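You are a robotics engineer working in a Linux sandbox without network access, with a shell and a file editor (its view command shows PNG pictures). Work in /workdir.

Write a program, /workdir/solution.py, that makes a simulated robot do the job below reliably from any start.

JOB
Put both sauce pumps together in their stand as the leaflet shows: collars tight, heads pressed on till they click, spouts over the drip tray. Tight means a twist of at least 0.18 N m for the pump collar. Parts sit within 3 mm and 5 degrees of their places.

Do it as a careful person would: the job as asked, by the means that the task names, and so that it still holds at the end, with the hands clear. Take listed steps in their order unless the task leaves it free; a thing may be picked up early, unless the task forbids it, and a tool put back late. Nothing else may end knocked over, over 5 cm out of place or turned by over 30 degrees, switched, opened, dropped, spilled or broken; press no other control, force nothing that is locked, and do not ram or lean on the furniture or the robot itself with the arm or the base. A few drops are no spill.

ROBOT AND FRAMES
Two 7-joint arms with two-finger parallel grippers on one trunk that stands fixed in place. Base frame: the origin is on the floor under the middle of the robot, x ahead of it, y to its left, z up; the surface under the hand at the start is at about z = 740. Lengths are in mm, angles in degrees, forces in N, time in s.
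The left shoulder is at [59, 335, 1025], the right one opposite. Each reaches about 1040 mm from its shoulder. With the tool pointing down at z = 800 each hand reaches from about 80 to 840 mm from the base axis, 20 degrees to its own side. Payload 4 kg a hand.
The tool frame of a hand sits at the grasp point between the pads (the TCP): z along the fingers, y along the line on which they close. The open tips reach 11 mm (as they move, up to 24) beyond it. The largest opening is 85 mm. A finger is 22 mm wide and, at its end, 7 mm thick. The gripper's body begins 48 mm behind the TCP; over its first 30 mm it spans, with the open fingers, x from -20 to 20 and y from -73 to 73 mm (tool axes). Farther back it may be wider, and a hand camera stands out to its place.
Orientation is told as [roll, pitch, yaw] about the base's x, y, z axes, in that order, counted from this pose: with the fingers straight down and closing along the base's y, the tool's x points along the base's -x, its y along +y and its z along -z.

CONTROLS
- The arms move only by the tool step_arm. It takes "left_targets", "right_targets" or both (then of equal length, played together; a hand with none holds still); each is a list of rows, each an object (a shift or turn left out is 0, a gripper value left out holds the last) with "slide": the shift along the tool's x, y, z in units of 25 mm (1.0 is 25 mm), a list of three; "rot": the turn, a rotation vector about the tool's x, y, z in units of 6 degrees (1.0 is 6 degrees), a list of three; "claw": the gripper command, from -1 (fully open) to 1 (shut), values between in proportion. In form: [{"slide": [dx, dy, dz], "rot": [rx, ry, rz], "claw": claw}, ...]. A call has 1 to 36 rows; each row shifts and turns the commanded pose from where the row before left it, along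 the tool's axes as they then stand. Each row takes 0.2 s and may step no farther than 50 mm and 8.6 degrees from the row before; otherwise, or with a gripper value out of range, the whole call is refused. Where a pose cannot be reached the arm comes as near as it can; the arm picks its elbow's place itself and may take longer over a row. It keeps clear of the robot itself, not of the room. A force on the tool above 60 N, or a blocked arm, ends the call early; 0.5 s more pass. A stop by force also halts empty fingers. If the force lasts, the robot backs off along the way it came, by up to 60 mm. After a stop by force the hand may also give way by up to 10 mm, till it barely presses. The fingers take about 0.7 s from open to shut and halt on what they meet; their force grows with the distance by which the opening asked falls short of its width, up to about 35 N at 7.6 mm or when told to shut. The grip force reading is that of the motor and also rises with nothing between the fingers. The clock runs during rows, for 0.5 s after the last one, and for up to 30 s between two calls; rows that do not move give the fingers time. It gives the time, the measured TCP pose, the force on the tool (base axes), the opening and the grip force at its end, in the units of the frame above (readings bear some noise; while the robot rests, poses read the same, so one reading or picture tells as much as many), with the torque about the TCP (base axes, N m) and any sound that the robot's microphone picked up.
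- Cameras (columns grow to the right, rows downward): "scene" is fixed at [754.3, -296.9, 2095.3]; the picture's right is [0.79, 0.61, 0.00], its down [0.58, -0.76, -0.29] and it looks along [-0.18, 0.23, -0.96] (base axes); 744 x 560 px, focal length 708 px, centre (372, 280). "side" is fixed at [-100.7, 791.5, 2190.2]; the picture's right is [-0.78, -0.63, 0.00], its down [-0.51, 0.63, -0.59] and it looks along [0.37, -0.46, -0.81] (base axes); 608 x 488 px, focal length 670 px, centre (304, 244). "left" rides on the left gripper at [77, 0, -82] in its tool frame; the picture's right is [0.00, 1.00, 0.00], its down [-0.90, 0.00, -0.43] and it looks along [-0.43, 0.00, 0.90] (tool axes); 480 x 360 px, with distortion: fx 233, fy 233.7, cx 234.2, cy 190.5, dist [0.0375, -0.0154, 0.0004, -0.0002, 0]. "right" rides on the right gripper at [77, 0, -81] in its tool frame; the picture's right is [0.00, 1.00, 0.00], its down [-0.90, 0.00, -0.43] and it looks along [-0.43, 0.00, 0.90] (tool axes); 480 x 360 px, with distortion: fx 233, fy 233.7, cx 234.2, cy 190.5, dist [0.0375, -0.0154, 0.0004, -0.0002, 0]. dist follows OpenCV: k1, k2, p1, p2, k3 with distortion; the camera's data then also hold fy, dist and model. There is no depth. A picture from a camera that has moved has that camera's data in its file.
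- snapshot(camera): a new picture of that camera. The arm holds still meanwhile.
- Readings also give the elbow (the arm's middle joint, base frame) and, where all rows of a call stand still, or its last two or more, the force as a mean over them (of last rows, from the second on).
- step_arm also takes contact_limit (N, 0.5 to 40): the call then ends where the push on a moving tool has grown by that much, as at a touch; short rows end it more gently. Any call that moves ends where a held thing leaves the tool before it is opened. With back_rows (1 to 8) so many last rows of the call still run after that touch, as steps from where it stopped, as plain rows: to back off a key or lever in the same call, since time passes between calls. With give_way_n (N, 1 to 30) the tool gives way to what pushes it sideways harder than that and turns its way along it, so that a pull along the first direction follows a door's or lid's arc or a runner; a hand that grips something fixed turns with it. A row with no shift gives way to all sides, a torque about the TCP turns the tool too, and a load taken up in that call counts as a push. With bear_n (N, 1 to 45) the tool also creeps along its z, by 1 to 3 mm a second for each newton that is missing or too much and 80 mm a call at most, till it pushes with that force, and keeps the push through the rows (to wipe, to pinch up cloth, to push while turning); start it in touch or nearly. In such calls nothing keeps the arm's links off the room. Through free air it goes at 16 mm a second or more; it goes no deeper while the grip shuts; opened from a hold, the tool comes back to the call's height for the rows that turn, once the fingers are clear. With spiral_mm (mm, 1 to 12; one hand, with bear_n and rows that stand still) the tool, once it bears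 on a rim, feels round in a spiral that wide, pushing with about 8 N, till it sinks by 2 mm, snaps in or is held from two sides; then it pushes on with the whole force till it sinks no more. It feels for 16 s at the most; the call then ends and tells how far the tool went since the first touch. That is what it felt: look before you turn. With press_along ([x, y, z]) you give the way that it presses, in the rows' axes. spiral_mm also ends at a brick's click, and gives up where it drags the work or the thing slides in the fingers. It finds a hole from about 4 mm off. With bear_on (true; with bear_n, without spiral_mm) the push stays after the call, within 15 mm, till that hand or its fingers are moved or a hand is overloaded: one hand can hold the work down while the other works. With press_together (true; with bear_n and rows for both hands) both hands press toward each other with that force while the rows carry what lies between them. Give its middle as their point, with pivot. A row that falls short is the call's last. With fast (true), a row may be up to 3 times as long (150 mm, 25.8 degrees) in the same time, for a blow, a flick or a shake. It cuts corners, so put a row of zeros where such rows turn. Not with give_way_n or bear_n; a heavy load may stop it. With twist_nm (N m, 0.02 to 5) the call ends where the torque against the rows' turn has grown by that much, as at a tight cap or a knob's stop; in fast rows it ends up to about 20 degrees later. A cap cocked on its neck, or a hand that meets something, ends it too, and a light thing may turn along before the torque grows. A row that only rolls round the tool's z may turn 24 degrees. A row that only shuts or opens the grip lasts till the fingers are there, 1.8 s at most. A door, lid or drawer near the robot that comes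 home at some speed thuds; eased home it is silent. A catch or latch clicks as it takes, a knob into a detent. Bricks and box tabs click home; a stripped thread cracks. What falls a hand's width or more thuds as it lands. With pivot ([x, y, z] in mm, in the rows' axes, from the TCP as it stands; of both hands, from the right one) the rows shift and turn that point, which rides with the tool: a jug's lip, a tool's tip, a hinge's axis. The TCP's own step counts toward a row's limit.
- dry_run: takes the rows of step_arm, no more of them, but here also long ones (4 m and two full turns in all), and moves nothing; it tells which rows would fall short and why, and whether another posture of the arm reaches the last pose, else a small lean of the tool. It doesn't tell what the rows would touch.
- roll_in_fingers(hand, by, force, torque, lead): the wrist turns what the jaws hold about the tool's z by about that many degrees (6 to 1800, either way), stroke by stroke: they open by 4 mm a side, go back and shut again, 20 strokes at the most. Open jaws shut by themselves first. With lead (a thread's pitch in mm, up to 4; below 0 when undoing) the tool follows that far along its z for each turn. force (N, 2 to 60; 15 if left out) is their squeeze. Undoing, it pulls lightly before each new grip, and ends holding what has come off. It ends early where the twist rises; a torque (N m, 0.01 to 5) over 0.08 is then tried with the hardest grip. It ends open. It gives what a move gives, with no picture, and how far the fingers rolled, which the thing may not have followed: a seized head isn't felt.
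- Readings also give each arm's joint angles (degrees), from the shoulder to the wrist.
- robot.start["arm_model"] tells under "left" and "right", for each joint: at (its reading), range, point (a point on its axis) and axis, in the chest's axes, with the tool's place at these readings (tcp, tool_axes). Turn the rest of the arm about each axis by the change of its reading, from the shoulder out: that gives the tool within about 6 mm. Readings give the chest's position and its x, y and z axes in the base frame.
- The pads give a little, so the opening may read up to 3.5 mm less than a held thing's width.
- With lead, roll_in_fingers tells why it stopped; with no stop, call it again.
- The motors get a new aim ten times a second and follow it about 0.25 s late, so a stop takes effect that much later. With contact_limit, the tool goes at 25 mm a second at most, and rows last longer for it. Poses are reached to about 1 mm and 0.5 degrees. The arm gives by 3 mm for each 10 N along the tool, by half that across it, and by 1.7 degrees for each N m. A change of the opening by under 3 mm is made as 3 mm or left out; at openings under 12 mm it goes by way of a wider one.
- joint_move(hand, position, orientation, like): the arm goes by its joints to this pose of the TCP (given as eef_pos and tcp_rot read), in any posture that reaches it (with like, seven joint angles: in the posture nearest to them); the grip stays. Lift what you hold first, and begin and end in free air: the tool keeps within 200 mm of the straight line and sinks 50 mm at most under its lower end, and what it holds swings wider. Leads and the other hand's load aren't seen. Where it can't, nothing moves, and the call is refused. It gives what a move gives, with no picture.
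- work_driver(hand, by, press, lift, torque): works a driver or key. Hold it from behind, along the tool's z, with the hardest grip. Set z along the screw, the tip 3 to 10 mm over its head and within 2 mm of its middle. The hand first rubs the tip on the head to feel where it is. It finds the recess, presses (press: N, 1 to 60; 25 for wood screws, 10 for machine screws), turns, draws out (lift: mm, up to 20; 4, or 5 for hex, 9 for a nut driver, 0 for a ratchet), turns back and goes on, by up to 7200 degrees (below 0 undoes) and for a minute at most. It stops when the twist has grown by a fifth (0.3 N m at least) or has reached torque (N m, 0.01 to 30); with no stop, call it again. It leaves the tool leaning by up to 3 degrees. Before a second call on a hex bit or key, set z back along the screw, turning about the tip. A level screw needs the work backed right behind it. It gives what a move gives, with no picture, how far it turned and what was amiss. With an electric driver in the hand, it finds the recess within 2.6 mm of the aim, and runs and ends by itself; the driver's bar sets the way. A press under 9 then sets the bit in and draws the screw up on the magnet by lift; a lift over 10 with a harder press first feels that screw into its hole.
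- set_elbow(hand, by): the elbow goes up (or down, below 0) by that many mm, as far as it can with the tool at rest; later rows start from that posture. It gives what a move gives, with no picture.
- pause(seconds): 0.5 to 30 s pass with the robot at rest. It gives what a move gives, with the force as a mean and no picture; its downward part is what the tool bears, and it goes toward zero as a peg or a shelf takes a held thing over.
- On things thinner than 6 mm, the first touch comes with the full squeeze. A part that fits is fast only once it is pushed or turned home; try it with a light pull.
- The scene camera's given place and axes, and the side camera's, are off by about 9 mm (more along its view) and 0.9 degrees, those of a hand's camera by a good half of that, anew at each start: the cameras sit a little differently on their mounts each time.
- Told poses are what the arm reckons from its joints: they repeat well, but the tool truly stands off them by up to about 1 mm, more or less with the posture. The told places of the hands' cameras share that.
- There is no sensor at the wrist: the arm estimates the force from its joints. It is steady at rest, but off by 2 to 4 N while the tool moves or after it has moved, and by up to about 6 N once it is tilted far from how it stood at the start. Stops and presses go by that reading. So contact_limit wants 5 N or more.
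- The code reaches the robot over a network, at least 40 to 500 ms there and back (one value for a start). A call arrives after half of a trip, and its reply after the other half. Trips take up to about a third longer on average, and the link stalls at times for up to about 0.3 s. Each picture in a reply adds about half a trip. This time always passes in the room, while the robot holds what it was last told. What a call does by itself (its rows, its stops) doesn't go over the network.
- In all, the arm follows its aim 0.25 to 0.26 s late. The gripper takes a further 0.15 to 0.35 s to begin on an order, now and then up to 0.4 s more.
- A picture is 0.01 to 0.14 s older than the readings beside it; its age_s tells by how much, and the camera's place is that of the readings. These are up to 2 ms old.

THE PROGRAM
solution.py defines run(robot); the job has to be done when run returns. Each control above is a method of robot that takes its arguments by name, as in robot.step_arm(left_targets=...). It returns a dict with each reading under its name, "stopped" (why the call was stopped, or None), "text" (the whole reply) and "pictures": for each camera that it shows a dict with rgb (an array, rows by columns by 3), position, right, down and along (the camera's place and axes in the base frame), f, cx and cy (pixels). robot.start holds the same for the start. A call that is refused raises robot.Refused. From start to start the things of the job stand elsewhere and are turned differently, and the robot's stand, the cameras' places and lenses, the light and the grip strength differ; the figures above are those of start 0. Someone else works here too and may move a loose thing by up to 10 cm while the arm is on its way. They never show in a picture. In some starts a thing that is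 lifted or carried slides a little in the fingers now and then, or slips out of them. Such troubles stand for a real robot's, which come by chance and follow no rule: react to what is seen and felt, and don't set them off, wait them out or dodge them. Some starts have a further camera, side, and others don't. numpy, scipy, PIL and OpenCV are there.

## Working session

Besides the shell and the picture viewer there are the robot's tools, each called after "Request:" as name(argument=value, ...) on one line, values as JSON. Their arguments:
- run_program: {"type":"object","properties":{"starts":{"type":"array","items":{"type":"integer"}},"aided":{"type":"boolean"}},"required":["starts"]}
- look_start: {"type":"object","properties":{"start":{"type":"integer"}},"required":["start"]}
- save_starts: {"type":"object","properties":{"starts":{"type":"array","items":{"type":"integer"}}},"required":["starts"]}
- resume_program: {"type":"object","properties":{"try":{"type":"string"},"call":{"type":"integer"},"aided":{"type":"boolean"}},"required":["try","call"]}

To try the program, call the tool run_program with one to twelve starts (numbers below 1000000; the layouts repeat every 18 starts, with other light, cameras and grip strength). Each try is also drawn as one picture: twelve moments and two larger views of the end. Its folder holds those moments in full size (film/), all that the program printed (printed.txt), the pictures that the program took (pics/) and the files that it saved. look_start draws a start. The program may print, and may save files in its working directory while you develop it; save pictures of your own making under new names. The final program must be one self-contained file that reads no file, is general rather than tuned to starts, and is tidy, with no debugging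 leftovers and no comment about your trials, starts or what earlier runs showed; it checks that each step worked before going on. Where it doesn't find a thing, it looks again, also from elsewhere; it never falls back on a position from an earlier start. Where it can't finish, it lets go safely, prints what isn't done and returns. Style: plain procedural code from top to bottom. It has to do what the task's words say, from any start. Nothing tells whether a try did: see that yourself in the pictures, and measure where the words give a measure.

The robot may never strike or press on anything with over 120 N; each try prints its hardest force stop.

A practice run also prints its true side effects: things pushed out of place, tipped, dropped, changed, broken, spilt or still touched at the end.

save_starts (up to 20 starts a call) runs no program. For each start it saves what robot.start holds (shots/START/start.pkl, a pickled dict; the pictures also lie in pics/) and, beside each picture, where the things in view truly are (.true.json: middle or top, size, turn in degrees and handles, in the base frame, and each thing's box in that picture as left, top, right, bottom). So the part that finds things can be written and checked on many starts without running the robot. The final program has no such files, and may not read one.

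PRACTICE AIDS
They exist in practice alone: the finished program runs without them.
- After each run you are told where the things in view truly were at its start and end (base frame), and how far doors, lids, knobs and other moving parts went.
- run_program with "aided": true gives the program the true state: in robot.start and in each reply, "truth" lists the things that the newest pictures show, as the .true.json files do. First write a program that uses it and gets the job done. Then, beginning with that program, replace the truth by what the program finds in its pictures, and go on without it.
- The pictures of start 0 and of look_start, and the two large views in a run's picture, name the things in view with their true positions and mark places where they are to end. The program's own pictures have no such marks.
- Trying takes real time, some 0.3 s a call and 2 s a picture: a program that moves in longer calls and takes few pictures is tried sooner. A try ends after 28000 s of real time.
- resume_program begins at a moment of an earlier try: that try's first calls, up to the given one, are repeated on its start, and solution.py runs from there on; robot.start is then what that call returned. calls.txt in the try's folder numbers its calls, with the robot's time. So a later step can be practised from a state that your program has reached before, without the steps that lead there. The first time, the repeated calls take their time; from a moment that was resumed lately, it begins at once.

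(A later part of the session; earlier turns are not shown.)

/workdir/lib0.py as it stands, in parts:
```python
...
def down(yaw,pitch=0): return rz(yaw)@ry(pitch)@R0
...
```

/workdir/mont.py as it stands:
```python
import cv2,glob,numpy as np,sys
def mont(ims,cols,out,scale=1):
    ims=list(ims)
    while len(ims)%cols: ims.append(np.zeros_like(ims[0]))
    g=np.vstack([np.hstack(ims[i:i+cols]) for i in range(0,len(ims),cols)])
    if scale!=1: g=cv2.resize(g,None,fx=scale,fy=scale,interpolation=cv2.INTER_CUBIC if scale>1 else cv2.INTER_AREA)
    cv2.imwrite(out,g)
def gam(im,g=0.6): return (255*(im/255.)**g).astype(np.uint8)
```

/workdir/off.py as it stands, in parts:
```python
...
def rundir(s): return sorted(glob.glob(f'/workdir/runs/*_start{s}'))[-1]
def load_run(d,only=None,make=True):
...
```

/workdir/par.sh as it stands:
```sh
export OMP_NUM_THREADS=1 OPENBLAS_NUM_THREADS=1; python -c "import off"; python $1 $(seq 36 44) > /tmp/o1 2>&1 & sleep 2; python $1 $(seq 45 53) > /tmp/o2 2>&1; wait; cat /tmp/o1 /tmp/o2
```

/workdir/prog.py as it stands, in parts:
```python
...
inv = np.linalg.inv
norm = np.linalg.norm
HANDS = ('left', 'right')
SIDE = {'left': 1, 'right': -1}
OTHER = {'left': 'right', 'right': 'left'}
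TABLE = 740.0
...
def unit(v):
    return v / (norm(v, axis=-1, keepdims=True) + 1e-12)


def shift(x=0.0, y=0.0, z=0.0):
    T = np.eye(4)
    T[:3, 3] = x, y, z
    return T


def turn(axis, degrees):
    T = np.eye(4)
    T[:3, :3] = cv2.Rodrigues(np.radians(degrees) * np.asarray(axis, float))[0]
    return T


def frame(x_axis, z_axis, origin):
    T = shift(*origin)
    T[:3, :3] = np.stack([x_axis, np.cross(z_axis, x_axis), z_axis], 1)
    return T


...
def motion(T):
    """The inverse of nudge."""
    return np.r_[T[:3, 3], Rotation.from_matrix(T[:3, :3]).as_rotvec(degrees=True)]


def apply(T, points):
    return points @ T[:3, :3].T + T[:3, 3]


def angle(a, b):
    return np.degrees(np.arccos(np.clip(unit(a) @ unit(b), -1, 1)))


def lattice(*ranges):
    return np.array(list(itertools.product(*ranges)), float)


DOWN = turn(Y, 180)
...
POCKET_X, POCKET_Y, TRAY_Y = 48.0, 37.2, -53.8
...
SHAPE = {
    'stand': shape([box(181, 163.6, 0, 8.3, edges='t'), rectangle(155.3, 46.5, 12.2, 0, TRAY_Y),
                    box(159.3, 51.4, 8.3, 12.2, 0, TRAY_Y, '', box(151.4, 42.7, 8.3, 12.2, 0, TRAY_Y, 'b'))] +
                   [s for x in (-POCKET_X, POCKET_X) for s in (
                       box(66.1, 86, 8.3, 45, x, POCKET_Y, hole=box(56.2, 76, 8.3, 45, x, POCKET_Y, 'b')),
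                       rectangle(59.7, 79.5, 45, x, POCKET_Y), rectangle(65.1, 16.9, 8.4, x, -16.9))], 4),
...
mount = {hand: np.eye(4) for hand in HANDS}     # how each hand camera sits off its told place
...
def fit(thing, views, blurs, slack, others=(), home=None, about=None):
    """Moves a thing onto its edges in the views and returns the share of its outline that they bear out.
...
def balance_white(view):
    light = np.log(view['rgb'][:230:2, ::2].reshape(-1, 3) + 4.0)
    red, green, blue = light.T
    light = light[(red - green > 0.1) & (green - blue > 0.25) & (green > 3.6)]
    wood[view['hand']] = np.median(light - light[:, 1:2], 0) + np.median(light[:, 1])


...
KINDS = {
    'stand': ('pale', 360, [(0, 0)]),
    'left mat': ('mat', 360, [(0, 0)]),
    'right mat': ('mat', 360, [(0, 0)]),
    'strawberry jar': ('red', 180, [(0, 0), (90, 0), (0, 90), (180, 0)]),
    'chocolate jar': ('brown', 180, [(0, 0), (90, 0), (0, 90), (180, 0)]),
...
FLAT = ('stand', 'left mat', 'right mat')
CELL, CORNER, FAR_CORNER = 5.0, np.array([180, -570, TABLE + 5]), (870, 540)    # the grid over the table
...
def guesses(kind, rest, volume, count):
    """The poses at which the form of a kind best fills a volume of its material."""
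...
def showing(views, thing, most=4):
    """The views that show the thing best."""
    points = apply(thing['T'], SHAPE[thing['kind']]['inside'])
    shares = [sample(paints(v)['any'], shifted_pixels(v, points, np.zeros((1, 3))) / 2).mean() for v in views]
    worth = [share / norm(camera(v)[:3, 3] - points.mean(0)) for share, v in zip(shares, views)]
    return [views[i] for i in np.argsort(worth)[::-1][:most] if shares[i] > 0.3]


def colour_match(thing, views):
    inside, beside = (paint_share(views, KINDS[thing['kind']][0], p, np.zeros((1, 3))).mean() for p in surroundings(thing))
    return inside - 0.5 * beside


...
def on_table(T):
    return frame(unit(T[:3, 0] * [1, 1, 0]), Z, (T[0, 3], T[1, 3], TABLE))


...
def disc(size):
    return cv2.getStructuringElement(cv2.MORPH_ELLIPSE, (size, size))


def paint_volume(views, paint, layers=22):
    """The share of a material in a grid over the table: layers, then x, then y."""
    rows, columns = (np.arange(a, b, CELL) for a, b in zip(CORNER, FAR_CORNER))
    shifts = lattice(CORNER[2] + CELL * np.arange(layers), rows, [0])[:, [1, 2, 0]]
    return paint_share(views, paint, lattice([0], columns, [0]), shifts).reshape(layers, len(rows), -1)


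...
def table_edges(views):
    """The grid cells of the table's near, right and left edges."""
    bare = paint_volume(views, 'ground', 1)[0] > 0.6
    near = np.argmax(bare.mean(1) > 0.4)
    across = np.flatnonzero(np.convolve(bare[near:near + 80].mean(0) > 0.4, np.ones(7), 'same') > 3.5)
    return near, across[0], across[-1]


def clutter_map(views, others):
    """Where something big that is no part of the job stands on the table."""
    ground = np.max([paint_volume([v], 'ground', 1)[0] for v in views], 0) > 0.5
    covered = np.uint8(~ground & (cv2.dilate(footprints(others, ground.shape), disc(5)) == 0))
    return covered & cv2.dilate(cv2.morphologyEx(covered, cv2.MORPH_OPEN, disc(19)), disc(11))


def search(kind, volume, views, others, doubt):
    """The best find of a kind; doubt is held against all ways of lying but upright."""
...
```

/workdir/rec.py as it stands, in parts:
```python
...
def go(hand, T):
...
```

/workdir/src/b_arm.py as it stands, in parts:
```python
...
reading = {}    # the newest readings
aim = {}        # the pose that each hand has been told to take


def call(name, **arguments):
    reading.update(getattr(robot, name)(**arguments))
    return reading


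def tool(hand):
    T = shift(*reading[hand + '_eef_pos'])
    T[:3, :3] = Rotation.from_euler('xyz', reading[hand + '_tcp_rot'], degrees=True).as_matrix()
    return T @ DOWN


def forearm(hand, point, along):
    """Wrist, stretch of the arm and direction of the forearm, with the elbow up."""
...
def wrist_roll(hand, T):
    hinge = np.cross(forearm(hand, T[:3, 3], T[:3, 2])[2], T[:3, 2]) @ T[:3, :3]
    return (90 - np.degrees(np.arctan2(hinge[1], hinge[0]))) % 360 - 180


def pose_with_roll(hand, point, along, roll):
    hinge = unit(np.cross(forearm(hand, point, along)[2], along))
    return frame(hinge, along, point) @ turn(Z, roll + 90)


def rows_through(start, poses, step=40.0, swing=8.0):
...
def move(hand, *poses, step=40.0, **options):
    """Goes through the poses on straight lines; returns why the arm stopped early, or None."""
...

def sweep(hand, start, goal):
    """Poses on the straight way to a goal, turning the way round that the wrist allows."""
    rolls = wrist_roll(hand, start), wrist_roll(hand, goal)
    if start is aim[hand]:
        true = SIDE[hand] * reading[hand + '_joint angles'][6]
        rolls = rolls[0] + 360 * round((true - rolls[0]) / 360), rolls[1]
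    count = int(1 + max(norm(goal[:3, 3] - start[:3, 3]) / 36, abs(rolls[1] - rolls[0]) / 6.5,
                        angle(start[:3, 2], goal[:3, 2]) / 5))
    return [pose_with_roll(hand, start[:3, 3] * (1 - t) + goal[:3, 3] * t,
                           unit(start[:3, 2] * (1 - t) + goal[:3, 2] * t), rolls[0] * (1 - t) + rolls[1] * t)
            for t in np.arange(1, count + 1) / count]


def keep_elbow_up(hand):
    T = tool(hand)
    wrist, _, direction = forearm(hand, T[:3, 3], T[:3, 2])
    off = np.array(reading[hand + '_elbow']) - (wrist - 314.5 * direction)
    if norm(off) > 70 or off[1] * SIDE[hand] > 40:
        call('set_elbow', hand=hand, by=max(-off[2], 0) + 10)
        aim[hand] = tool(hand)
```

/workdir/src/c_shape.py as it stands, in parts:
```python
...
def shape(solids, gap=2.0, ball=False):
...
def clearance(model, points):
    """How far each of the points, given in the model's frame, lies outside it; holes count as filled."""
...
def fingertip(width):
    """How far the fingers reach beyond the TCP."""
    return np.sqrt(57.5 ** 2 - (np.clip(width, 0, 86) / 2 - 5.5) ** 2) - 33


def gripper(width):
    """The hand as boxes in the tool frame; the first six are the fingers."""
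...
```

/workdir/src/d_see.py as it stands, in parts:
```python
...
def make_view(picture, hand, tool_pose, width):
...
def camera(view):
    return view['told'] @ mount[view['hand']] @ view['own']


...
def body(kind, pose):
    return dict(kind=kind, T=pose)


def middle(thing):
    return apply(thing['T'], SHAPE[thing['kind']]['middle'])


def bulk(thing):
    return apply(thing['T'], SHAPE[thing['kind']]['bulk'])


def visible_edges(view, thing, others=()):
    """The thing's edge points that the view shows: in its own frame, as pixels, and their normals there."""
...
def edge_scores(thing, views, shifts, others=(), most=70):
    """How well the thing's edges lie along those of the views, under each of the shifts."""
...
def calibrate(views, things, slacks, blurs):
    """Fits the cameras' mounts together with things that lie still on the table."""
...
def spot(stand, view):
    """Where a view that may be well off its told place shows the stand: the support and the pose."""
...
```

```bash
cd /workdir && python - <<'E'
s=open('src/b_arm.py').read()
s=s.replace('''aim = {}        # the pose that each hand has been told to take
''','''aim = {}        # the pose that each hand has been told to take
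replies = []    # the text of every reply
''')
s=s.replace('''    reading.update(getattr(robot, name)(**arguments))
''','''    reading.update(getattr(robot, name)(**arguments))
    replies.append(reading['text'])
''')
a=s.index('def sweep('); b=s.index('def keep_elbow_up(')
s=s[:a]+'''def set_fingers(hand, width):
    call('step_arm', **{hand + '_targets': [{'claw': float(np.clip(1 - 2 * width / 85, -1, 1))}, {}]})
    return reading[hand + '_width']


def sweep(hand, start, goal, roll=None):
    """Poses on the straight way to a goal, turning the way round that the wrist allows; roll is its angle at the start."""
    rolls = wrist_roll(hand, start), wrist_roll(hand, goal)
    if roll is not None:
        rolls = rolls[0] + 360 * round((roll - rolls[0]) / 360), rolls[1]
    count = int(1 + max(norm(goal[:3, 3] - start[:3, 3]) / 34, abs(rolls[1] - rolls[0]) / 6.5,
                        angle(start[:3, 2], goal[:3, 2]) / 5))
    return [pose_with_roll(hand, start[:3, 3] * (1 - t) + goal[:3, 3] * t,
                           unit(start[:3, 2] * (1 - t) + goal[:3, 2] * t), rolls[0] * (1 - t) + rolls[1] * t)
            for t in np.arange(1, count + 1) / count]


def strain(hand, T):
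    """How near a pose lies to the limits of the arm; infinite beyond them."""
    _, stretch, direction = forearm(hand, T[:3, 3], T[:3, 2])
    bend = angle(direction, T[:3, 2])
    if not 280 < stretch < 728 or bend > 106:
        return np.inf
    roll = abs(wrist_roll(hand, T))
    over = np.array([(stretch - 680) / 25, (bend - 85) / 10, (35 - bend) / 12, (roll - 100) / 25])
    return np.inf if roll > 160 else (over.clip(0) ** 2).sum()


def in_reach(hand, poses):
    rows = rows_through(aim[hand], poses, 5000, 360)
    return 'fall short' not in robot.dry_run(**{hand + '_targets': rows})['text']


'''+s[b:]
open('src/b_arm.py','w').write(s)
E
cat > src/f_plan.py <<'E'

# ---------------------------------------------------------------- room to move

things = []     # all that has been found; a part that is in its place has 'placed'
room = dict(clutter=np.zeros((0, 3)), wall=-480.0)
held = {}       # hand, part and the part's pose in the tool frame, while something is carried
hand_models = {}


def hand_model(width):
    """The hand as it closes on something this wide."""
    width = round(width)
    if width not in hand_models:
        solids = gripper(min(width + OPENING, 85))
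        for finger in solids[:6]:
            finger['T'] = shift(z=fingertip(width) - fingertip(min(width + OPENING, 85))) @ finger['T']
        hand_models[width] = shape(solids, 1000)
    return hand_models[width]


def gap_to(model, T, points):
    """The least distance between a hand at this pose and any of the points, up to 25."""
    local = apply(inv(T), points)
    local = local[(local[:, 2] < 50) & (abs(local[:, 1]) < 100) & (abs(local[:, 0] - 22) < 103)]
    return min(clearance(model, local).min(), 25) if len(local) else 25


def gap_to_room(model, T):
    return min(gap_to(model, T, room['clutter']), apply(T, model['corners'])[:, 1].min() - room['wall'])


def gap(model, T, points):
    """The least distance between a hand and the points, the room, the table and what lies flat on it."""
    corners = apply(T, model['corners'])
    flat = [clearance(SHAPE[t['kind']], apply(inv(t['T']), corners)).min() for t in things if t['kind'] in FLAT]
    return min([gap_to(model, T, points), gap_to_room(model, T), corners[:, 2].min() - TABLE] + flat)


def obstacles(hand, near, but=None):
    """Points of the things round a place, and of the other hand."""
    points = np.vstack([bulk(t) for t in things if t is not but] + [apply(aim[OTHER[hand]], hand_model(73)['bulk'])])
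    return points[(points[:, 2] > TABLE + 11) & (norm(points[:, :2] - near[:2], axis=1) < 380)]


def travel_level():
    return max([TABLE + 115] + [bulk(t)[:, 2].max() for t in things if t is not held.get('part')]) + 18


def raised(T, points, level):
    """The pose lifted till all of these points of the tool frame lie over the level."""
    return shift(z=max(0, level - apply(T, points)[:, 2].min())) @ T


def route(hand, start, goal, model, points, roll=None):
    """Up from the start, over all things and clear of the room, and down to the goal."""
    level = travel_level()
    first, last = raised(start, points, level), raised(goal, points, level)
    way = [first]
    for T in sweep(hand, first, last, roll)[:-1]:
        T = raised(T, points, level)
        for _ in range(12):
            if min(gap_to_room(model, T) - 12, apply(T, points)[:, 1].min() - room['wall'] - 12) > 0:
                break
            T = shift(*10 * unit((np.array([420, 0, 0]) - T[:3, 3]) * [1, 1, 0])) @ T
        way.append(T)
    return way + [last, goal]


def carried(hand):
    """The hand as it is now, and its outermost points together with those of its load."""
    if held.get('hand') != hand:
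        model = hand_model(reading[hand + '_width'] - OPENING)
        return model, model['corners']
    model = hand_model(reading[hand + '_width'])
    return model, np.vstack([model['corners'], apply(held['T'], SHAPE[held['part']['kind']]['bulk'])])


def travel(hand, goal):
    roll = SIDE[hand] * reading[hand + '_joint angles'][6]
    stopped = move(hand, *route(hand, aim[hand], goal, *carried(hand), roll))
    keep_elbow_up(hand)
    return stopped


# ---------------------------------------------------------------- grips

OPENING = 13    # how much wider than a part the fingers open
STANDOFF = 55   # how far back along the fingers a grip begins

# Where the pads touch a part, how wide it is there, the hand's turns about the part's z,
# its largest tilt, and how far behind the fingertips the touch lies (best first).
JAR_GRIPS = [((0, 0, 67), 54, [90], 30, (12,)), ((0, 0, 67), 74, [0], 30, (12,))]
GRIPS = {
    'strawberry jar': JAR_GRIPS,
    'chocolate jar': JAR_GRIPS,
    'lid': [((0, 0, 19), 32, range(0, 180, 15), 30, (8, 5))],
    'barrel': [((0, 0, 89), 29.5, [0], 60, (8, 5))],
    'ball': [((0, 0, 0), 14, [0], 30, (4.5,))],
    'plunger': [((0, 0, 83), 11, [0], 60, (10, 6))],
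    'collar': [((0, 0, 17), 42, [0], 45, (10, 6))],
    'head': [((0, 0, 24), 33.5, range(0, 360, 15), 45, (11, 7))],
    'tray': [((x, 0, 13), 41, [0], 60, (6, 3)) for x in (0, 30, 58)],
}


def grips(kind):
    """The ways to hold a part, each with the tool's pose in the part's frame."""
    found = []
    for point, width, yaws, most, depths in GRIPS[kind]:
        for yaw, tilt, depth in itertools.product(yaws, range(-most, most + 1, 15), depths):
            T = shift(*point) @ turn(Z, yaw) @ turn(Y, tilt) @ DOWN @ shift(z=depth - fingertip(width))
            touch = min(gap_to(hand_model(w), T, SHAPE[kind]['bulk']) for w in (width, width + 4 - OPENING))
            if touch > 1.2:
                found.append(dict(T=T, width=width, price=(tilt / 25) ** 2 + 0.5 * (depths[0] - depth) + (width > 70)))
    return found


def alike(T, kind):
    """The poses that a part's symmetry makes the same as this one."""
    return [T @ turn(Z, a) for a in range(0, 360, KINDS[kind][1] or 15)]


def price(hand, model, points, close, clear):
    """The price of a hand going through poses close to things, and others that are clear of them."""
    cost = max(strain(hand, T) for T in close[:1] + clear)
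    if cost == np.inf:
        return cost
    least = min([gap_to_room(model, T) - 4 for T in clear])
    for T in close:
        least = min(least, gap(model, T, points))
        if least < 0.5:
            return np.inf
    return cost + 12 * np.exp(-least / 3)


def look_offset(kind, goal, T):
    """The shift from over a part's place to where it waits and the camera sees that place."""
    return shift(*-75 * goal[:3, 1]) if kind == 'tray' else shift(*-40 * unit(T[:3, 0] * [1, 1, 0]))


def plans(part, goal):
    """Ways to bring a part to its goal, the best first."""
    found, level, kind = [], travel_level(), part['kind']
    for hand in HANDS:
        if SIDE[hand] * middle(part)[1] < -110:
            continue
        at_part, at_goal = obstacles(hand, middle(part), part), obstacles(hand, goal[:3, 3], part)
        for grip in grips(kind):
            model = hand_model(grip['width'])
            load = np.vstack([model['corners'], apply(inv(grip['T']), SHAPE[kind]['corners'])])
            picks, places = [], []
            for pose in alike(part['T'], kind):
                T = pose @ grip['T']
                if T[2, 2] < -0.4:
                    clear = [raised(T, load, level), raised(T @ shift(z=-STANDOFF), model['corners'], level)]
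                    picks.append((price(hand, model, at_part, [T, shift(z=45) @ T], clear) + 2 * (1 + T[2, 2]), pose, T, clear))
            if min([p[0] for p in picks], default=np.inf) == np.inf:
                continue
            for pose in alike(goal, kind):
                T = pose @ grip['T']
                back, waiting = T @ shift(z=-STANDOFF), look_offset(kind, goal, T) @ T
                close = [T] + ([shift(z=15) @ waiting] + [shift(z=z) @ back for z in (0, 40, 80)] if kind == 'tray' else [])
                clear = [raised(waiting, load, level), raised(T, load, level), raised(back, model['corners'], level)]
                places.append((price(hand, model, at_goal, close, clear), pose, T, clear))
            pairs = [(a[0] + b[0] + grip['price'] + abs(wrist_roll(hand, a[2]) - wrist_roll(hand, b[2])) / 200, a, b)
                     for a in sorted(picks, key=lambda p: p[0])[:4] for b in sorted(places, key=lambda p: p[0])[:4]]
            found += [dict(price=cost, hand=hand, part=part, grip=grip, pose=a[1], goal=b[1], load=load,
                           stops=[a[3][1], a[2], a[3][0], b[3][0], b[2], b[3][2]]) for cost, a, b in pairs if cost < np.inf]
    return sorted(found, key=lambda p: p['price'])


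def feasible(plan):
    """Asks the robot whether the arm can go the whole way of a plan."""
    hand, stops = plan['hand'], plan['stops']
    there = sweep(hand, aim[hand], stops[0], SIDE[hand] * reading[hand + '_joint angles'][6])
    across = sweep(hand, stops[2], stops[3])
    return in_reach(hand, there[::1 + len(there) // 12] + stops[:3] + across[::1 + len(across) // 12] + stops[3:])
E
cat > src/g_job.py <<'E'

# ---------------------------------------------------------------- looking

NEEDED = ['left mat', 'right mat', 'strawberry jar', 'chocolate jar', 'tray'] + \
         [kind for kind in ('lid', 'head', 'collar', 'barrel', 'plunger', 'ball') for _ in range(2)]


class GiveUp(Exception):
    pass


def camera_over(x, y, z, yaw, lean):
    """The tool pose that brings the camera to a point; with a lean of 25 it looks straight down."""
    return shift(x, y, z) @ turn(Z, yaw) @ turn(Y, lean) @ DOWN @ shift(-77, 0, 82)


def look(hand):
    if held.get('hand') == hand:
        held['part']['T'] = tool(hand) @ held['T']
    view = make_view(robot.snapshot(camera=hand)['pictures'][hand], hand, tool(hand), reading[hand + '_width'])
    if hand not in wood:
        balance_white(view)
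    return view


def look_from(hand, T):
    travel(hand, raised(T, carried(hand)[1], travel_level()))
    return look(hand)


def park(hand):
    T = camera_over(410, 340 * SIDE[hand], 1110, 180, 0)
    if norm(T - aim[hand]) > 10:
        travel(hand, T)


def take_turn(hand):
    """Clears the table for this hand."""
    park(OTHER[hand])


def forget(thing):
    things[:] = [t for t in things if t is not thing]


def find_stand(hand):
    for x, z in ((540, 1100), (440, 1100), (620, 1080)):
        view = look_from(hand, camera_over(x, 10 * SIDE[hand], z, 180, 20))
        tries = guesses('stand', (0, 0), paint_volume([view], 'pale', 10), 8)
        support, T = max([spot(body('stand', on_table(t['T'])), view) for t in tries] + [(0, None)], key=lambda s: s[0])
        if support > 0.5:
            ray = T[:3, 3] - camera(view)[:3, 3]
            return dict(body('stand', on_table(shift(*ray * (TABLE - T[2, 3]) / ray[2]) @ T)), placed=True)
    raise GiveUp('the stand was not found')


def calibrate_cameras():
    """Finds the stand and, on it, how the hand cameras sit on their mounts."""
    take_turn('left')
    stand = find_stand('left')
    things.append(stand)
    views = []
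    for hand in HANDS:
        take_turn(hand)
        s = SIDE[hand]
        views.append(look_from(hand, camera_over(540, 10 * s, 1100, 180, 20)))
        for roll, z in ((-110 * s, 930), (0, 900), (110 * s, 930)):
            views.append(look_from(hand, pose_with_roll(hand, np.r_[stand['T'][:2, 3], z], -Z, roll) @ shift(-20)))
    for view in views:
        view['support'], T = spot(stand, view)
        view['own'] = inv(camera(view)) @ stand['T'] @ inv(T) @ camera(view)
    views = [v for v in views if v['support'] > 0.45]
    if any(sum(v['hand'] == hand for v in views) < 2 for hand in HANDS):
        raise GiveUp('the stand was not seen well enough to set the cameras')
    calibrate(views, [stand], [[20, 20, 0.5, 0.2, 0.2, 5]], (1, 1, 1, 0.7, 0.7, 0.7))
    return stand


def survey(hand, again):
    """Pictures of this hand's side of the table; each time again from somewhat other places."""
    take_turn(hand)
    set_fingers(hand, 85)
    s = SIDE[hand]
    dx, dy = [(0, 0), (-45, -50), (35, -30)][again % 3]
    return [look_from(hand, camera_over(x + dx, (y + dy) * s, z, yaw, lean)) for x, y, z, yaw, lean in (
        (520, 30, 1080, 180, 20), (600, 170, 1040, 180, 25), (600, 320, 1040, 180, 25), (580, 300, 1040, -90 * s, 22),
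        (420, 300, 1040, -90 * s, 22), (340, 250, 1040, 180, 10), (430, 160, 1040, 180, 18))]


def map_room(views):
    """Notes the wall at the table's right edge and what else stands on the table."""
    near, right, left = table_edges(views)
    top = np.zeros_like(paint_volume(views[:1], 'any', 1)[0], np.uint8)
    top[near + 3:, right + 3:left - 2] = 1
    clutter = clutter_map(views, things)
    room['wall'] = CORNER[1] + CELL * right - 6
    room['open'] = cv2.dilate(top, disc(15)) * (1 - clutter * top)
    inward = CELL * cv2.distanceTransform(clutter * top, cv2.DIST_L2, 3)[::2, ::2]
    room['clutter'] = np.array([CORNER + [2 * CELL * i, 2 * CELL * j, z] for i, j in np.argwhere((inward > 0) & (inward < 90))
                                for z in 30 + 4 * inward[i, j] - np.array([0, 15, 30])]).reshape(-1, 3)


def refit(thing, views, slack=(2, 2, 1, 1.5, 1.5, 2), reach=5):
    """Fits a thing near where it is thought to be; False if the views show that place without it."""
    views = showing(views, thing)
    near = [t for t in things if t is not thing and norm(middle(t) - middle(thing)) < 260]
    seen = sum(len(visible_edges(v, thing, near)[0]) for v in views)
    if seen < 12 or seen < 0.3 * sum(len(visible_edges(v, thing)[0]) for v in views) and not thing.get('placed'):
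        return None
    shifts = lattice(np.linspace(-reach, reach, 11), np.linspace(-reach, reach, 11), [0])
    scores = edge_scores(thing, views, shifts, near) - 0.05 * norm(shifts, axis=1) / reach
    found = body(thing['kind'], shift(*shifts[scores.argmax()]) @ thing['T'])
    support = fit(found, views, (1.5, 1.5, 1, 1, 0.7, 0.7), slack, near, thing['T'])
    thing['score'] = support + 0.3 * colour_match(found, views)
    if thing['score'] > 0.45:
        thing['T'] = found['T']
    return thing['score'] > 0.45


def missing():
    kinds = list(NEEDED)
    for thing in things[1:]:
        kinds.remove(thing['kind'])
    return kinds


def take_stock(hand):
    """Looks over the table, this hand's side first, till every part is found."""
    first = len(things) == 1
    for again in range(3):
        views = []
        for side in (hand, OTHER[hand]):
            views += survey(side, again)
            if first and side == hand:
                continue
            if first and not again:
                map_room(views)
            for thing in things[:]:
                if not thing.get('placed') and thing['kind'] not in FLAT and refit(thing, views) is False:
                    forget(thing)
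            volumes = {}
            for kind in missing():
                paint = KINDS[kind][0]
                if paint not in volumes:
                    volumes[paint] = paint_volume(views, paint) * room['open']
                found = search(kind, volumes[paint], views, things, 0.15 if first else 0.03)
                if found['score'] > 0.6 - 0.03 * again:
                    things.append(found)
            if first and not again:
                map_room(views)
            if not missing():
                return


# ---------------------------------------------------------------- handling

# For each kind: what it goes into, the mouth of that, how far under the mouth its foot ends up,
# and how far over that place it is let go.
SEATS = {
    'strawberry jar': ('stand', (-POCKET_X, POCKET_Y, 45), 36.7, 0),
    'chocolate jar': ('stand', (POCKET_X, POCKET_Y, 45), 36.7, 0),
    'lid': ('jar', (0, 0, 78), 6, 0),
    'barrel': ('lid', (0, 0, 24), 85, 9),
    'ball': ('barrel', (0, 0, 93), 83, 90),
    'plunger': ('barrel', (0, 0, 93), 62, 0),
    'collar': ('plunger', (0, 0, 102), 60, 6),
    'head': ('plunger', (0, 0, 102), 11, 4.5),
    'tray': ('stand', (0, TRAY_Y, 12.2), 3.9, 0),
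}


def seat(kind, pump):
    """The pose of a part in its place."""
    into, mouth, depth, _ = SEATS[kind]
    facing = pump['jar' if kind == 'lid' else 'stand']['T'][:3, 0]
    return frame(unit(facing * [1, 1, 0]), Z, apply(pump[into]['T'], np.array(mouth, float)) - depth * Z)


def let_go(hand, width):
    held.clear()
    set_fingers(hand, min(width + OPENING, 85))
    move(hand, aim[hand] @ shift(z=-STANDOFF))


def holding(hand, width):
    return abs(reading[hand + '_width'] - width) < 3.5


def pick(plan):
    """Takes a part; whatever has moved meanwhile is forgotten. Tells whether the part is in the hand."""
    hand, part, grip = plan['hand'], plan['part'], plan['grip']
    part['T'] = plan['pose']
    take_turn(hand)
    set_fingers(hand, min(grip['width'] + OPENING, 85))
    travel(hand, plan['stops'][0])
    for nearer in (False, True):
        if nearer:
            move(hand, part['T'] @ grip['T'] @ shift(z=-STANDOFF + 15))
        view = look(hand)
        near = [t for t in things if not t.get('placed') and t['kind'] not in FLAT and norm(middle(t) - middle(part)) < 130]
        gone = [t for t in near if refit(t if t is part else dict(t, stand_in=t), [view]) is False]
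        for thing in gone:
            forget(thing)
        if gone:
            return False
    target = part['T'] @ grip['T']
    move(hand, target @ shift(z=-30), target, contact_limit=7)
    if norm(tool(hand)[:3, 3] - target[:3, 3]) < 3:
        set_fingers(hand, 0)
        if holding(hand, grip['width']):
            held.update(hand=hand, part=part, T=inv(tool(hand)) @ part['T'])
            held['T'][1, 3] -= apply(held['T'], np.array(GRIPS[part['kind']][0][0], float))[1]
            return True
    let_go(hand, grip['width'])
    forget(part)
    return False


def fit_in_hand(view):
    """Measures how the part sits in the fingers; tells whether it is still there."""
    part, T = held['part'], view['tool']
    touch = T @ shift(z=12)
    shifts = lattice(np.arange(-8, 8.1), [0], np.arange(-8, 13))
    tries = []
    for tilt in (0, -4, 4, -8, 8, -14, 14, -22, 22) if part['kind'] != 'ball' else (0,):
        turned_part = body(part['kind'], touch @ turn(Y, tilt) @ inv(touch) @ T @ held['T'])
        scores = edge_scores(turned_part, [view], shifts @ T[:3, :3].T, most=120) - 0.012 * norm(shifts, axis=1) - 0.004 * abs(tilt)
        tries.append((scores.max(), shift(*T[:3, :3] @ shifts[scores.argmax()]) @ turned_part['T']))
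    found = body(part['kind'], max(tries, key=lambda t: t[0])[1])
    part['score'] = fit(found, [view], (2, 2, 1.5, 1.5, 1, 1, 1), (1, 0.3, 0.6, 0.5, 2, 1.5), about=touch)
    if part['score'] > 0.25:
        part['T'], held['T'] = found['T'], inv(T) @ found['T']
    return part['score'] > 0.25


def insert(plan, pump):
    """Carries the part in the hand to its place and sets it in; tells whether it got there."""
    hand, part, width = plan['hand'], plan['part'], plan['grip']['width']
    kind = part['kind']
    into, _, depth, early = SEATS[kind]
    symmetry = inv(on_table(seat(kind, pump))) @ on_table(plan['goal'])
    symmetry = turn(Z, motion(symmetry)[5])

    def tool_at(height):
        return shift(z=height) @ seat(kind, pump) @ symmetry @ inv(held['T'])

    over = max(depth + 7, early + 5)
    move(hand, shift(z=30) @ aim[hand], step=15)
    if holding(hand, width):
        travel(hand, plan['stops'][3])
    views = []
    for attempt in range(5):
        if not holding(hand, width):
            return False
        if not attempt:
            views.append(look(hand))
            fit_in_hand(views[-1])
            refit(pump[into], views, (1.5, 1.5, 0.5, 0.5, 0.5, 1))
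            waiting = look_offset(kind, seat(kind, pump), tool_at(0)) @ tool_at(over + 6)
            move(hand, waiting if kind == 'tray' else raised(tool_at(0), carried(hand)[1], travel_level()))
        move(hand, tool_at(over))
        views.append(look(hand))
        if not holding(hand, width):
            return False
        fit_in_hand(views[-1])
        way = [tool_at(over - 2), tool_at(early - 2 * (kind not in ('ball', 'barrel')))]
        if kind == 'collar':
            aside = shift(*(apply(pump['lid']['T'], 24 * Z) - seat(kind, pump)[:3, 3]) * [1, 1, 0])
            way = [way[0], tool_at(24), aside @ tool_at(20), aside @ way[1]]
        move(hand, *way, step=10, contact_limit=6)
        short = tool(hand)[2, 3] - tool_at(early)[2, 3]
        if short > 2.2 and attempt and holding(hand, width):
            call('step_arm', **{hand + '_targets': [{}] * 4}, bear_n=10, spiral_mm=4, press_along=(-tool(hand)[2, :3]).tolist())
            aim[hand] = tool(hand)
            short = tool(hand)[2, 3] - tool_at(early)[2, 3]
        if short < 2.2 and holding(hand, width):
            return True
    return False


def tighten(collar, pump):
    """Screws a collar down and tries it; tells whether it is tight."""
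    axis = apply(pump['lid']['T'], 24 * Z)
    point = np.r_[axis[:2], collar['T'][2, 3] + 8 + fingertip(42)]
    choices = [(strain(hand, T) + norm(T - aim[hand]) / 100 + 2 * norm(T[:3, :3] - aim[hand][:3, :3]), hand, T) for hand in HANDS
               for T in (pose_with_roll(hand, point, -Z, roll) for roll in range(-60, 61, 15))]
    _, hand, T = min(choices, key=lambda c: c[0])
    take_turn(hand)
    set_fingers(hand, 42 + OPENING)
    travel(hand, shift(z=35) @ T)
    move(hand, T, contact_limit=7)
    for _ in range(3):
        call('roll_in_fingers', hand=hand, by=900, force=15, torque=0.3, lead=3)
        aim[hand] = tool(hand)
        if 'rose' in reading['text']:
            break
    set_fingers(hand, 0)
    slack = reading[hand + '_torque'][2]
    for _ in range(4):
        call('step_arm', **{hand + '_targets': [{'rot': [0, 0, 0.25]}] * 2 + [{}]})
        twist = reading[hand + '_torque'][2] - slack
        if twist > 0.33:
            break
    aim[hand] = tool(hand)
    let_go(hand, 42)
    return hand, twist > 0.33


def press_home(hand, since):
    """Presses the head in the hand on till it clicks."""
    for force in (18, 24, 30):
        if any('snap' in text or 'click' in text for text in replies[since:]):
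            break
        call('step_arm', **{hand + '_targets': [{}] * 8}, bear_n=force, press_along=(-tool(hand)[2, :3]).tolist())
        aim[hand] = tool(hand)
    return any('snap' in text or 'click' in text for text in replies[since:])


def install(kind, pump):
    """Brings a part of this kind to its place in a pump, trying again till a picture shows it there."""
    hand = 'left'
    for attempt in range(7):
        if missing():
            take_stock(hand)
        goal = shift(z=SEATS[kind][3]) @ seat(kind, pump)
        options = [plan for part in things if part['kind'] == kind and not part.get('placed') for plan in plans(part, goal)]
        plan = next((p for p in sorted(options, key=lambda p: p['price'])[:40] if feasible(p)), None)
        if plan is None:
            raise GiveUp('no way was found to bring the %s to its place' % kind)
        hand, part, since = plan['hand'], plan['part'], len(replies)
        if not pick(plan):
            continue
        done = insert(plan, pump)
        if done and kind == 'head':
            done = press_home(hand, since)
        part['T'] = tool(hand) @ held['T']
        let_go(hand, plan['grip']['width'])
        if done and kind == 'collar':
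            hand, done = tighten(part, pump)
        if done:
            part['T'] = seat(kind, pump)
            done = kind == 'ball' or refit(part, [look(hand)], (2, 2, 1.5, 1.5, 1.5, 2))
            off = motion(inv(seat(kind, pump)) @ part['T'])
            done = done and norm(off[:3]) < 4
        if done:
            part['placed'] = True
            pump[kind.split()[-1]] = part
            return
        forget(part)
    raise GiveUp('the %s would not go into its place' % kind)


def run(the_robot):
    global robot
    robot = the_robot
    reading.update(robot.start)
    for hand in HANDS:
        aim[hand] = tool(hand)
        keep_elbow_up(hand)
    try:
        stand = calibrate_cameras()
        take_stock('right')
        pumps = [dict(stand=stand), dict(stand=stand)]
        install('strawberry jar', pumps[0])
        install('chocolate jar', pumps[1])
        pumps.sort(key=lambda pump: -pump['jar']['T'][0, 3])
        for kind in ('lid', 'barrel', 'ball', 'plunger', 'collar', 'head'):
            for pump in pumps:
                install(kind, pump)
        install('tray', pumps[0])
        print('Both pumps are put together.')
    except GiveUp as reason:
        print('Not done:', reason)
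    for hand in HANDS:
        park(hand)
E
python - <<'E'
s=open('/workdir/src/g_job.py').read()
s=s.replace("refit(t if t is part else dict(t, stand_in=t), [view])","refit(t, [view])")
open('/workdir/src/g_job.py','w').write(s)
E
cat > t13.py <<'E'
from off import *
C=pickle.load(open('cal.pkl','rb'))
for s in map(int,sys.argv[1:]):
    V,tr=load_run(rundir(s)); mount.update(C[s][0]); balance_white(V[0]); balance_white(V[10]); F=pickle.load(open(f'v/found{s}.pkl','rb'))
    things[:]=F; map_room(V[0:1]+V[4:11]+V[14:20]); F[0]['placed']=True
    for h in HANDS: aim[h]=camera_over(410,340*SIDE[h],1110,180,0)
    pumps=[dict(stand=F[0]),dict(stand=F[0])]; txt=''; t0=time.time()
    def inst(kind,pump):
        global txt
        goal=shift(z=SEATS[kind][3])@seat(kind,pump)
        o=sorted([p for part in things if part['kind']==kind and not part.get('placed') for p in plans(part,goal)],key=lambda p:p['price'])
        if o: p=o[0]; part=p['part']; txt+=f" {kind[:3]}{p['hand'][0].upper()}{p['price']:.0f}/{angle(p['grip']['T'][:3,2],-Z):.0f}"
        else: part=[t for t in things if t['kind']==kind and not t.get('placed')][0]; txt+=f' {kind[:3]}-NONE'
        part['T']=seat(kind,pump); part['placed']=True; pump[kind.split()[-1]]=part
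    inst('strawberry jar',pumps[0]); inst('chocolate jar',pumps[1]); pumps.sort(key=lambda p:-p['jar']['T'][0,3])
    for k in ('lid','barrel','ball','plunger','collar','head'):
        for p in pumps: inst(k,p)
    inst('tray',pumps[0])
    print(s,txt,round(time.time()-t0),flush=True)
E
python -c "
from off import *
for k in GRIPS: print(k,len(grips(k)),sorted(set(round(angle(g['T'][:3,2],-Z)) for g in grips(k))))"; sh par.sh t13.py
```

```text
strawberry jar 8 [0, 15, 30]
chocolate jar 8 [0, 15, 30]
lid 48 [0, 15]
barrel 18 [0, 15, 30, 45, 60]
ball 5 [0, 15, 30]
plunger 18 [0, 15, 30, 45, 60]
collar 14 [0, 15, 30, 45]
head 192 [0, 15, 30, 45]
tray 42 [0, 15, 30, 45, 60]
36  strL1/15 choR2/15 lidR3/15 lidL1/0 barL2/15 barR2/15 balL15/0 balR14/0 pluL1/15 pluR1/15 colL4/15 colR1/0 heaR2/15 heaL1/15 tra-NONE 16
37  strL0/0 choR1/15 lidR1/0 lidL1/0 barR1/0 bar-NONE balL13/0 balR16/0 pluL0/0 pluR0/0 colL2/0 colR3/0 heaL2/15 heaR3/0 tra-NONE 14
38  strL0/0 choR0/0 lidL1/0 lidR1/0 barR1/0 barL1/0 balR11/0 balL12/0 pluR0/0 pluL0/0 colL1/0 colR1/0 heaR1/0 heaL2/15 tra-NONE 18
39  strL0/0 choR1/15 lidL1/0 lidR1/0 barR1/0 barL1/0 balL12/0 balR15/0 pluR0/0 pluL1/0 colR2/0 colL2/0 heaL1/0 heaR1/15 tra-NONE 18
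40  strL1/0 choR6/15 lidR1/0 lidL2/0 barR1/0 barL1/0 balR10/0 balL12/0 pluR0/0 pluL1/0 colL1/0 colR2/15 heaR2/0 heaL2/15 tra-NONE 17
41  strL1/0 choR0/0 lidR1/0 lidL1/0 barR1/0 barL1/0 balL10/0 balR12/0 pluR0/0 pluL0/0 colR2/0 colL3/15 heaR1/15 heaL1/15 tra-NONE 19
42  strL1/0 choR0/0 lidL1/0 lidR3/0 barR1/0 barL1/0 balR11/0 bal-NONE pluL0/0 pluR0/0 colL1/0 colR2/0 heaR1/0 heaL2/0 tra-NONE 16
43  strL0/0 choR0/0 lidL1/0 lidR1/0 barR1/0 barL1/0 balR12/0 balL13/0 pluR1/0 pluL1/15 colL1/0 colR3/0 heaL1/15 heaR1/15 tra-NONE 18
44  strL0/0 choR0/0 lidL1/0 lidR1/0 barL1/0 barR1/0 balL12/0 balR13/0 pluL0/0 pluR0/0 colL1/0 colR3/0 heaR1/15 heaL1/0 tra-NONE 17
45  strL2/15 choR0/0 lidR1/0 lidL3/0 barR1/0 barL2/15 balR10/0 balR11/0 pluL0/0 pluR0/0 colL1/15 colR2/0 heaR1/0 heaL3/30 tra-NONE 19
46  strL3/15 choR0/0 lidL1/0 lidR2/0 barR1/0 barL1/0 balR10/0 balL12/0 pluR0/0 pluL1/15 colR1/0 colL3/0 heaR2/0 heaL1/15 tra-NONE 15
47  strL0/0 choR0/0 lidR1/0 lidL1/0 barR1/0 barL1/0 balR11/0 balL11/0 pluL0/0 pluR0/0 colL2/0 colR2/0 heaR1/0 heaL2/15 tra-NONE 16
48  strL0/0 choR1/0 lidR1/0 lidL2/0 barL1/0 barR1/0 balL9/0 balR14/0 pluL0/0 pluR1/0 colL1/0 colR2/0 heaL1/15 heaR1/15 tra-NONE 18
49  strL0/0 choR2/15 lidR1/0 lidL1/0 barR1/0 barL1/0 balR14/0 bal-NONE pluR0/0 pluL0/0 colR1/15 colR2/0 heaR1/0 heaL1/15 tra-NONE 19
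50  strL1/15 choR0/0 lidR1/0 lidL1/0 barL2/15 bar-NONE balL13/0 balR14/0 pluR0/0 pluL0/0 colR2/0 colL2/15 heaR1/0 heaL1/15 tra-NONE 14
51  strL0/0 choR1/15 lidR1/0 lidL1/0 barL1/0 barR1/0 balR11/0 balL12/15 pluL0/0 pluR0/0 colL1/0 colR2/0 heaL1/15 heaR2/0 tra-NONE 18
52  strL1/15 choR2/15 lidR1/0 lidR4/0 barR1/0 barL2/15 balR12/0 bal-NONE pluR0/0 pluL2/15 colL2/0 colR3/15 heaL2/0 heaR3/15 tra-NONE 17
53  strL2/15 choR2/15 lidR1/0 lidL1/0 barR1/0 barL1/0 balL12/15 balR13/0 pluR0/0 pluL1/0 colR1/0 colL3/15 heaR1/0 heaL2/15 tra-NONE 17
```

```bash
cd /workdir && cat > t14.py <<'E'
from off import *
C=pickle.load(open('cal.pkl','rb'))
def setup(s):
    V,tr=load_run(rundir(s)); mount.update(C[s][0]); balance_white(V[0]); balance_white(V[10]); F=pickle.load(open(f'v/found{s}.pkl','rb'))
    things[:]=F; map_room(V[0:1]+V[4:11]+V[14:20]); F[0]['placed']=True
    for h in HANDS: aim[h]=camera_over(410,340*SIDE[h],1110,180,0)
    return F
def fill(F,upto):
    pumps=[dict(stand=F[0]),dict(stand=F[0])]
    for k in ('jar','lid','barrel','ball','plunger','collar','head'):
        if k==upto: break
        for i,p in enumerate(pumps):
            kk=k if k!='jar' else ['strawberry jar','chocolate jar'][i]
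            part=[t for t in things if t['kind']==kk and not t.get('placed')][0]; part['T']=seat(kk,p); part['placed']=True; p[k]=part
    return pumps
def who(model,T,but):
    r=[(gap_to(model,T,bulk(t)[bulk(t)[:,2]>751]),t['kind']) for t in things if t is not but]+[(gap_to_room(model,T),'room'),(apply(T,model['corners'])[:,2].min()-740,'table')]+[(clearance(SHAPE[t['kind']],apply(inv(t['T']),apply(T,model['corners']))).min(),'F'+t['kind']) for t in things if t['kind'] in FLAT]
    g,k=min(r); return f'{g:.1f}{k[:6]}'
if __name__=='__main__':
    F=setup(38); pumps=fill(F,''); tray=[t for t in things if t['kind']=='tray'][0]; goal=seat('tray',pumps[0]); m=hand_model(41)
    for g in grips('tray'):
        if g['price']%1>-1 and g['T'][2,3]>0:
            T=goal@g['T']; back=T@shift(z=-55); w=look_offset('tray',goal,T)@T
            c=apply(g['T'],Z*fingertip(41))
            if c[2]<9.5 and abs(g['T'][0,2])>.1: print(c.round(),g['T'][:3,2].round(1),'cam',g['T'][:3,0].round(1),[who(m,x,tray) for x in (T,shift(z=15)@w,back,shift(z=40)@back,shift(z=80)@back)])
    for s,k in ((37,'barrel'),(42,'ball'),(49,'ball'),(52,'ball')):
        F=setup(s); fill(F,k)
        for t in things:
            if t['kind']==k and (k=='ball' or t['T'][2,2]<.5):
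                o=[]
                for g in grips(k):
                    for pose in alike(t['T'],k):
                        T=pose@g['T']
                        if T[2,2]<-.4: o.append((gap(hand_model(g['width']),T,obstacles('left',middle(t),t)),who(hand_model(g['width']),T,t),round(angle(g['T'][:3,2],-Z))))
                print(s,k,middle(t).round(1),[x[1:] for x in sorted(o)[::-1][:5]])
E
python t14.py
```

```text
[4. 0. 9.] [ 0.7  0.  -0.7] cam [-0.7  0.  -0.7] ['-18.4strawb', '19.4Fstand', '-6.0lid', '9.9head', '-6.2head']
[3. 0. 8.] [ 0.5  0.  -0.9] cam [-0.9  0.  -0.5] ['-20.6head', '7.3head', '-1.6head', '-1.4head', '-0.9head']
[2. 0. 7.] [ 0.3  0.  -1. ] cam [-1.   0.  -0.3] ['-28.5head', '7.4head', '-11.7head', '-0.8head', '17.3head']
[-2.  0.  7.] [-0.3  0.  -1. ] cam [-1.   0.   0.3] ['-28.6head', '7.3head', '-11.5head', '-0.8head', '17.4head']
[-3.  0.  8.] [-0.5  0.  -0.9] cam [-0.9  0.   0.5] ['-20.8head', '7.3head', '-1.8head', '-1.5head', '-0.8head']
[-4.  0.  9.] [-0.7  0.  -0.7] cam [-0.7  0.   0.7] ['-18.6chocol', '19.4Fstand', '-6.0lid', '9.9head', '-6.2head']
[34.  0.  9.] [ 0.7  0.  -0.7] cam [-0.7  0.  -0.7] ['-18.7lid', '19.4Fstand', '-6.9head', '-7.6head', '-7.3head']
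[33.  0.  8.] [ 0.5  0.  -0.9] cam [-0.9  0.  -0.5] ['-21.8head', '20.4Fstand', '-18.6head', '-3.5head', '16.7head']
[32.  0.  7.] [ 0.3  0.  -1. ] cam [-1.   0.  -0.3] ['-12.1head', '21.8Fstand', '-6.2head', '16.9head', '17.0head']
[28.  0.  7.] [-0.3  0.  -1. ] cam [-1.   0.   0.3] ['-26.1head', '2.7head', '-7.1head', '-8.3head', '-5.7head']
[27.  0.  8.] [-0.5  0.  -0.9] cam [-0.9  0.   0.5] ['-15.6lid', '17.9head', '5.2lid', '9.0head', '-2.3head']
[26.  0.  9.] [-0.7  0.  -0.7] cam [-0.7  0.   0.7] ['-14.0head', '19.5Fstand', '6.2lid', '12.8lid', '11.4head']
[61.  0.  8.] [ 0.5  0.  -0.9] cam [-0.9  0.  -0.5] ['-14.4head', '20.4Fstand', '-15.8head', '5.8head', '4.2head']
[60.  0.  7.] [ 0.3  0.  -1. ] cam [-1.   0.  -0.3] ['-19.1head', '2.7head', '-13.4head', '-7.7head', '-3.6head']
[56.  0.  7.] [-0.3  0.  -1. ] cam [-1.   0.   0.3] ['-8.3head', '16.5head', '12.0lid', '11.4head', '9.2head']
[55.  0.  8.] [-0.5  0.  -0.9] cam [-0.9  0.   0.5] ['-14.6head', '20.4Fstand', '13.0lid', '24.0lid', '22.3head']
[54.  0.  9.] [-0.7  0.  -0.7] cam [-0.7  0.   0.7] ['-4.0chocol', '19.5Fstand', '20.4chocol', '24.2lid', '25.0ball']
37 barrel [661.9 153.3 752.1] [('-12.0room', 30), ('-12.8room', 30), ('-13.5room', 30), ('-13.8room', 30), ('-14.1room', 30)]
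42 ball [ 512.  -213.3  756.9] [('2.3Fright', 0), ('2.3Fright', 0), ('2.3Fright', 0), ('2.3Fright', 0), ('2.3Fright', 0)]
42 ball [443.3 351.  745.9] [('-1.6Fleft ', 0), ('-1.6Fleft ', 0), ('-1.6Fleft ', 0), ('-1.6Fleft ', 0), ('-1.6Fleft ', 0)]
49 ball [ 665.9 -323.7  745.5] [('0.9table', 0), ('0.9table', 0), ('0.9table', 0), ('0.9table', 0), ('0.9table', 0)]
49 ball [637.1  87.4 747.2] [('-0.9Fleft ', 0), ('-0.9Fleft ', 0), ('-1.4Fleft ', 15), ('-1.4Fleft ', 15), ('-1.7Fleft ', 15)]
52 ball [ 515.1 -352.6  756.4] [('1.7Fright', 0), ('1.7Fright', 0), ('1.7Fright', 0), ('1.7Fright', 0), ('1.7Fright', 0)]
52 ball [380.  101.1 754.7] [('0.2Fleft ', 0), ('0.2Fleft ', 0), ('0.2Fleft ', 0), ('0.2Fleft ', 0), ('0.2Fleft ', 0)]
```

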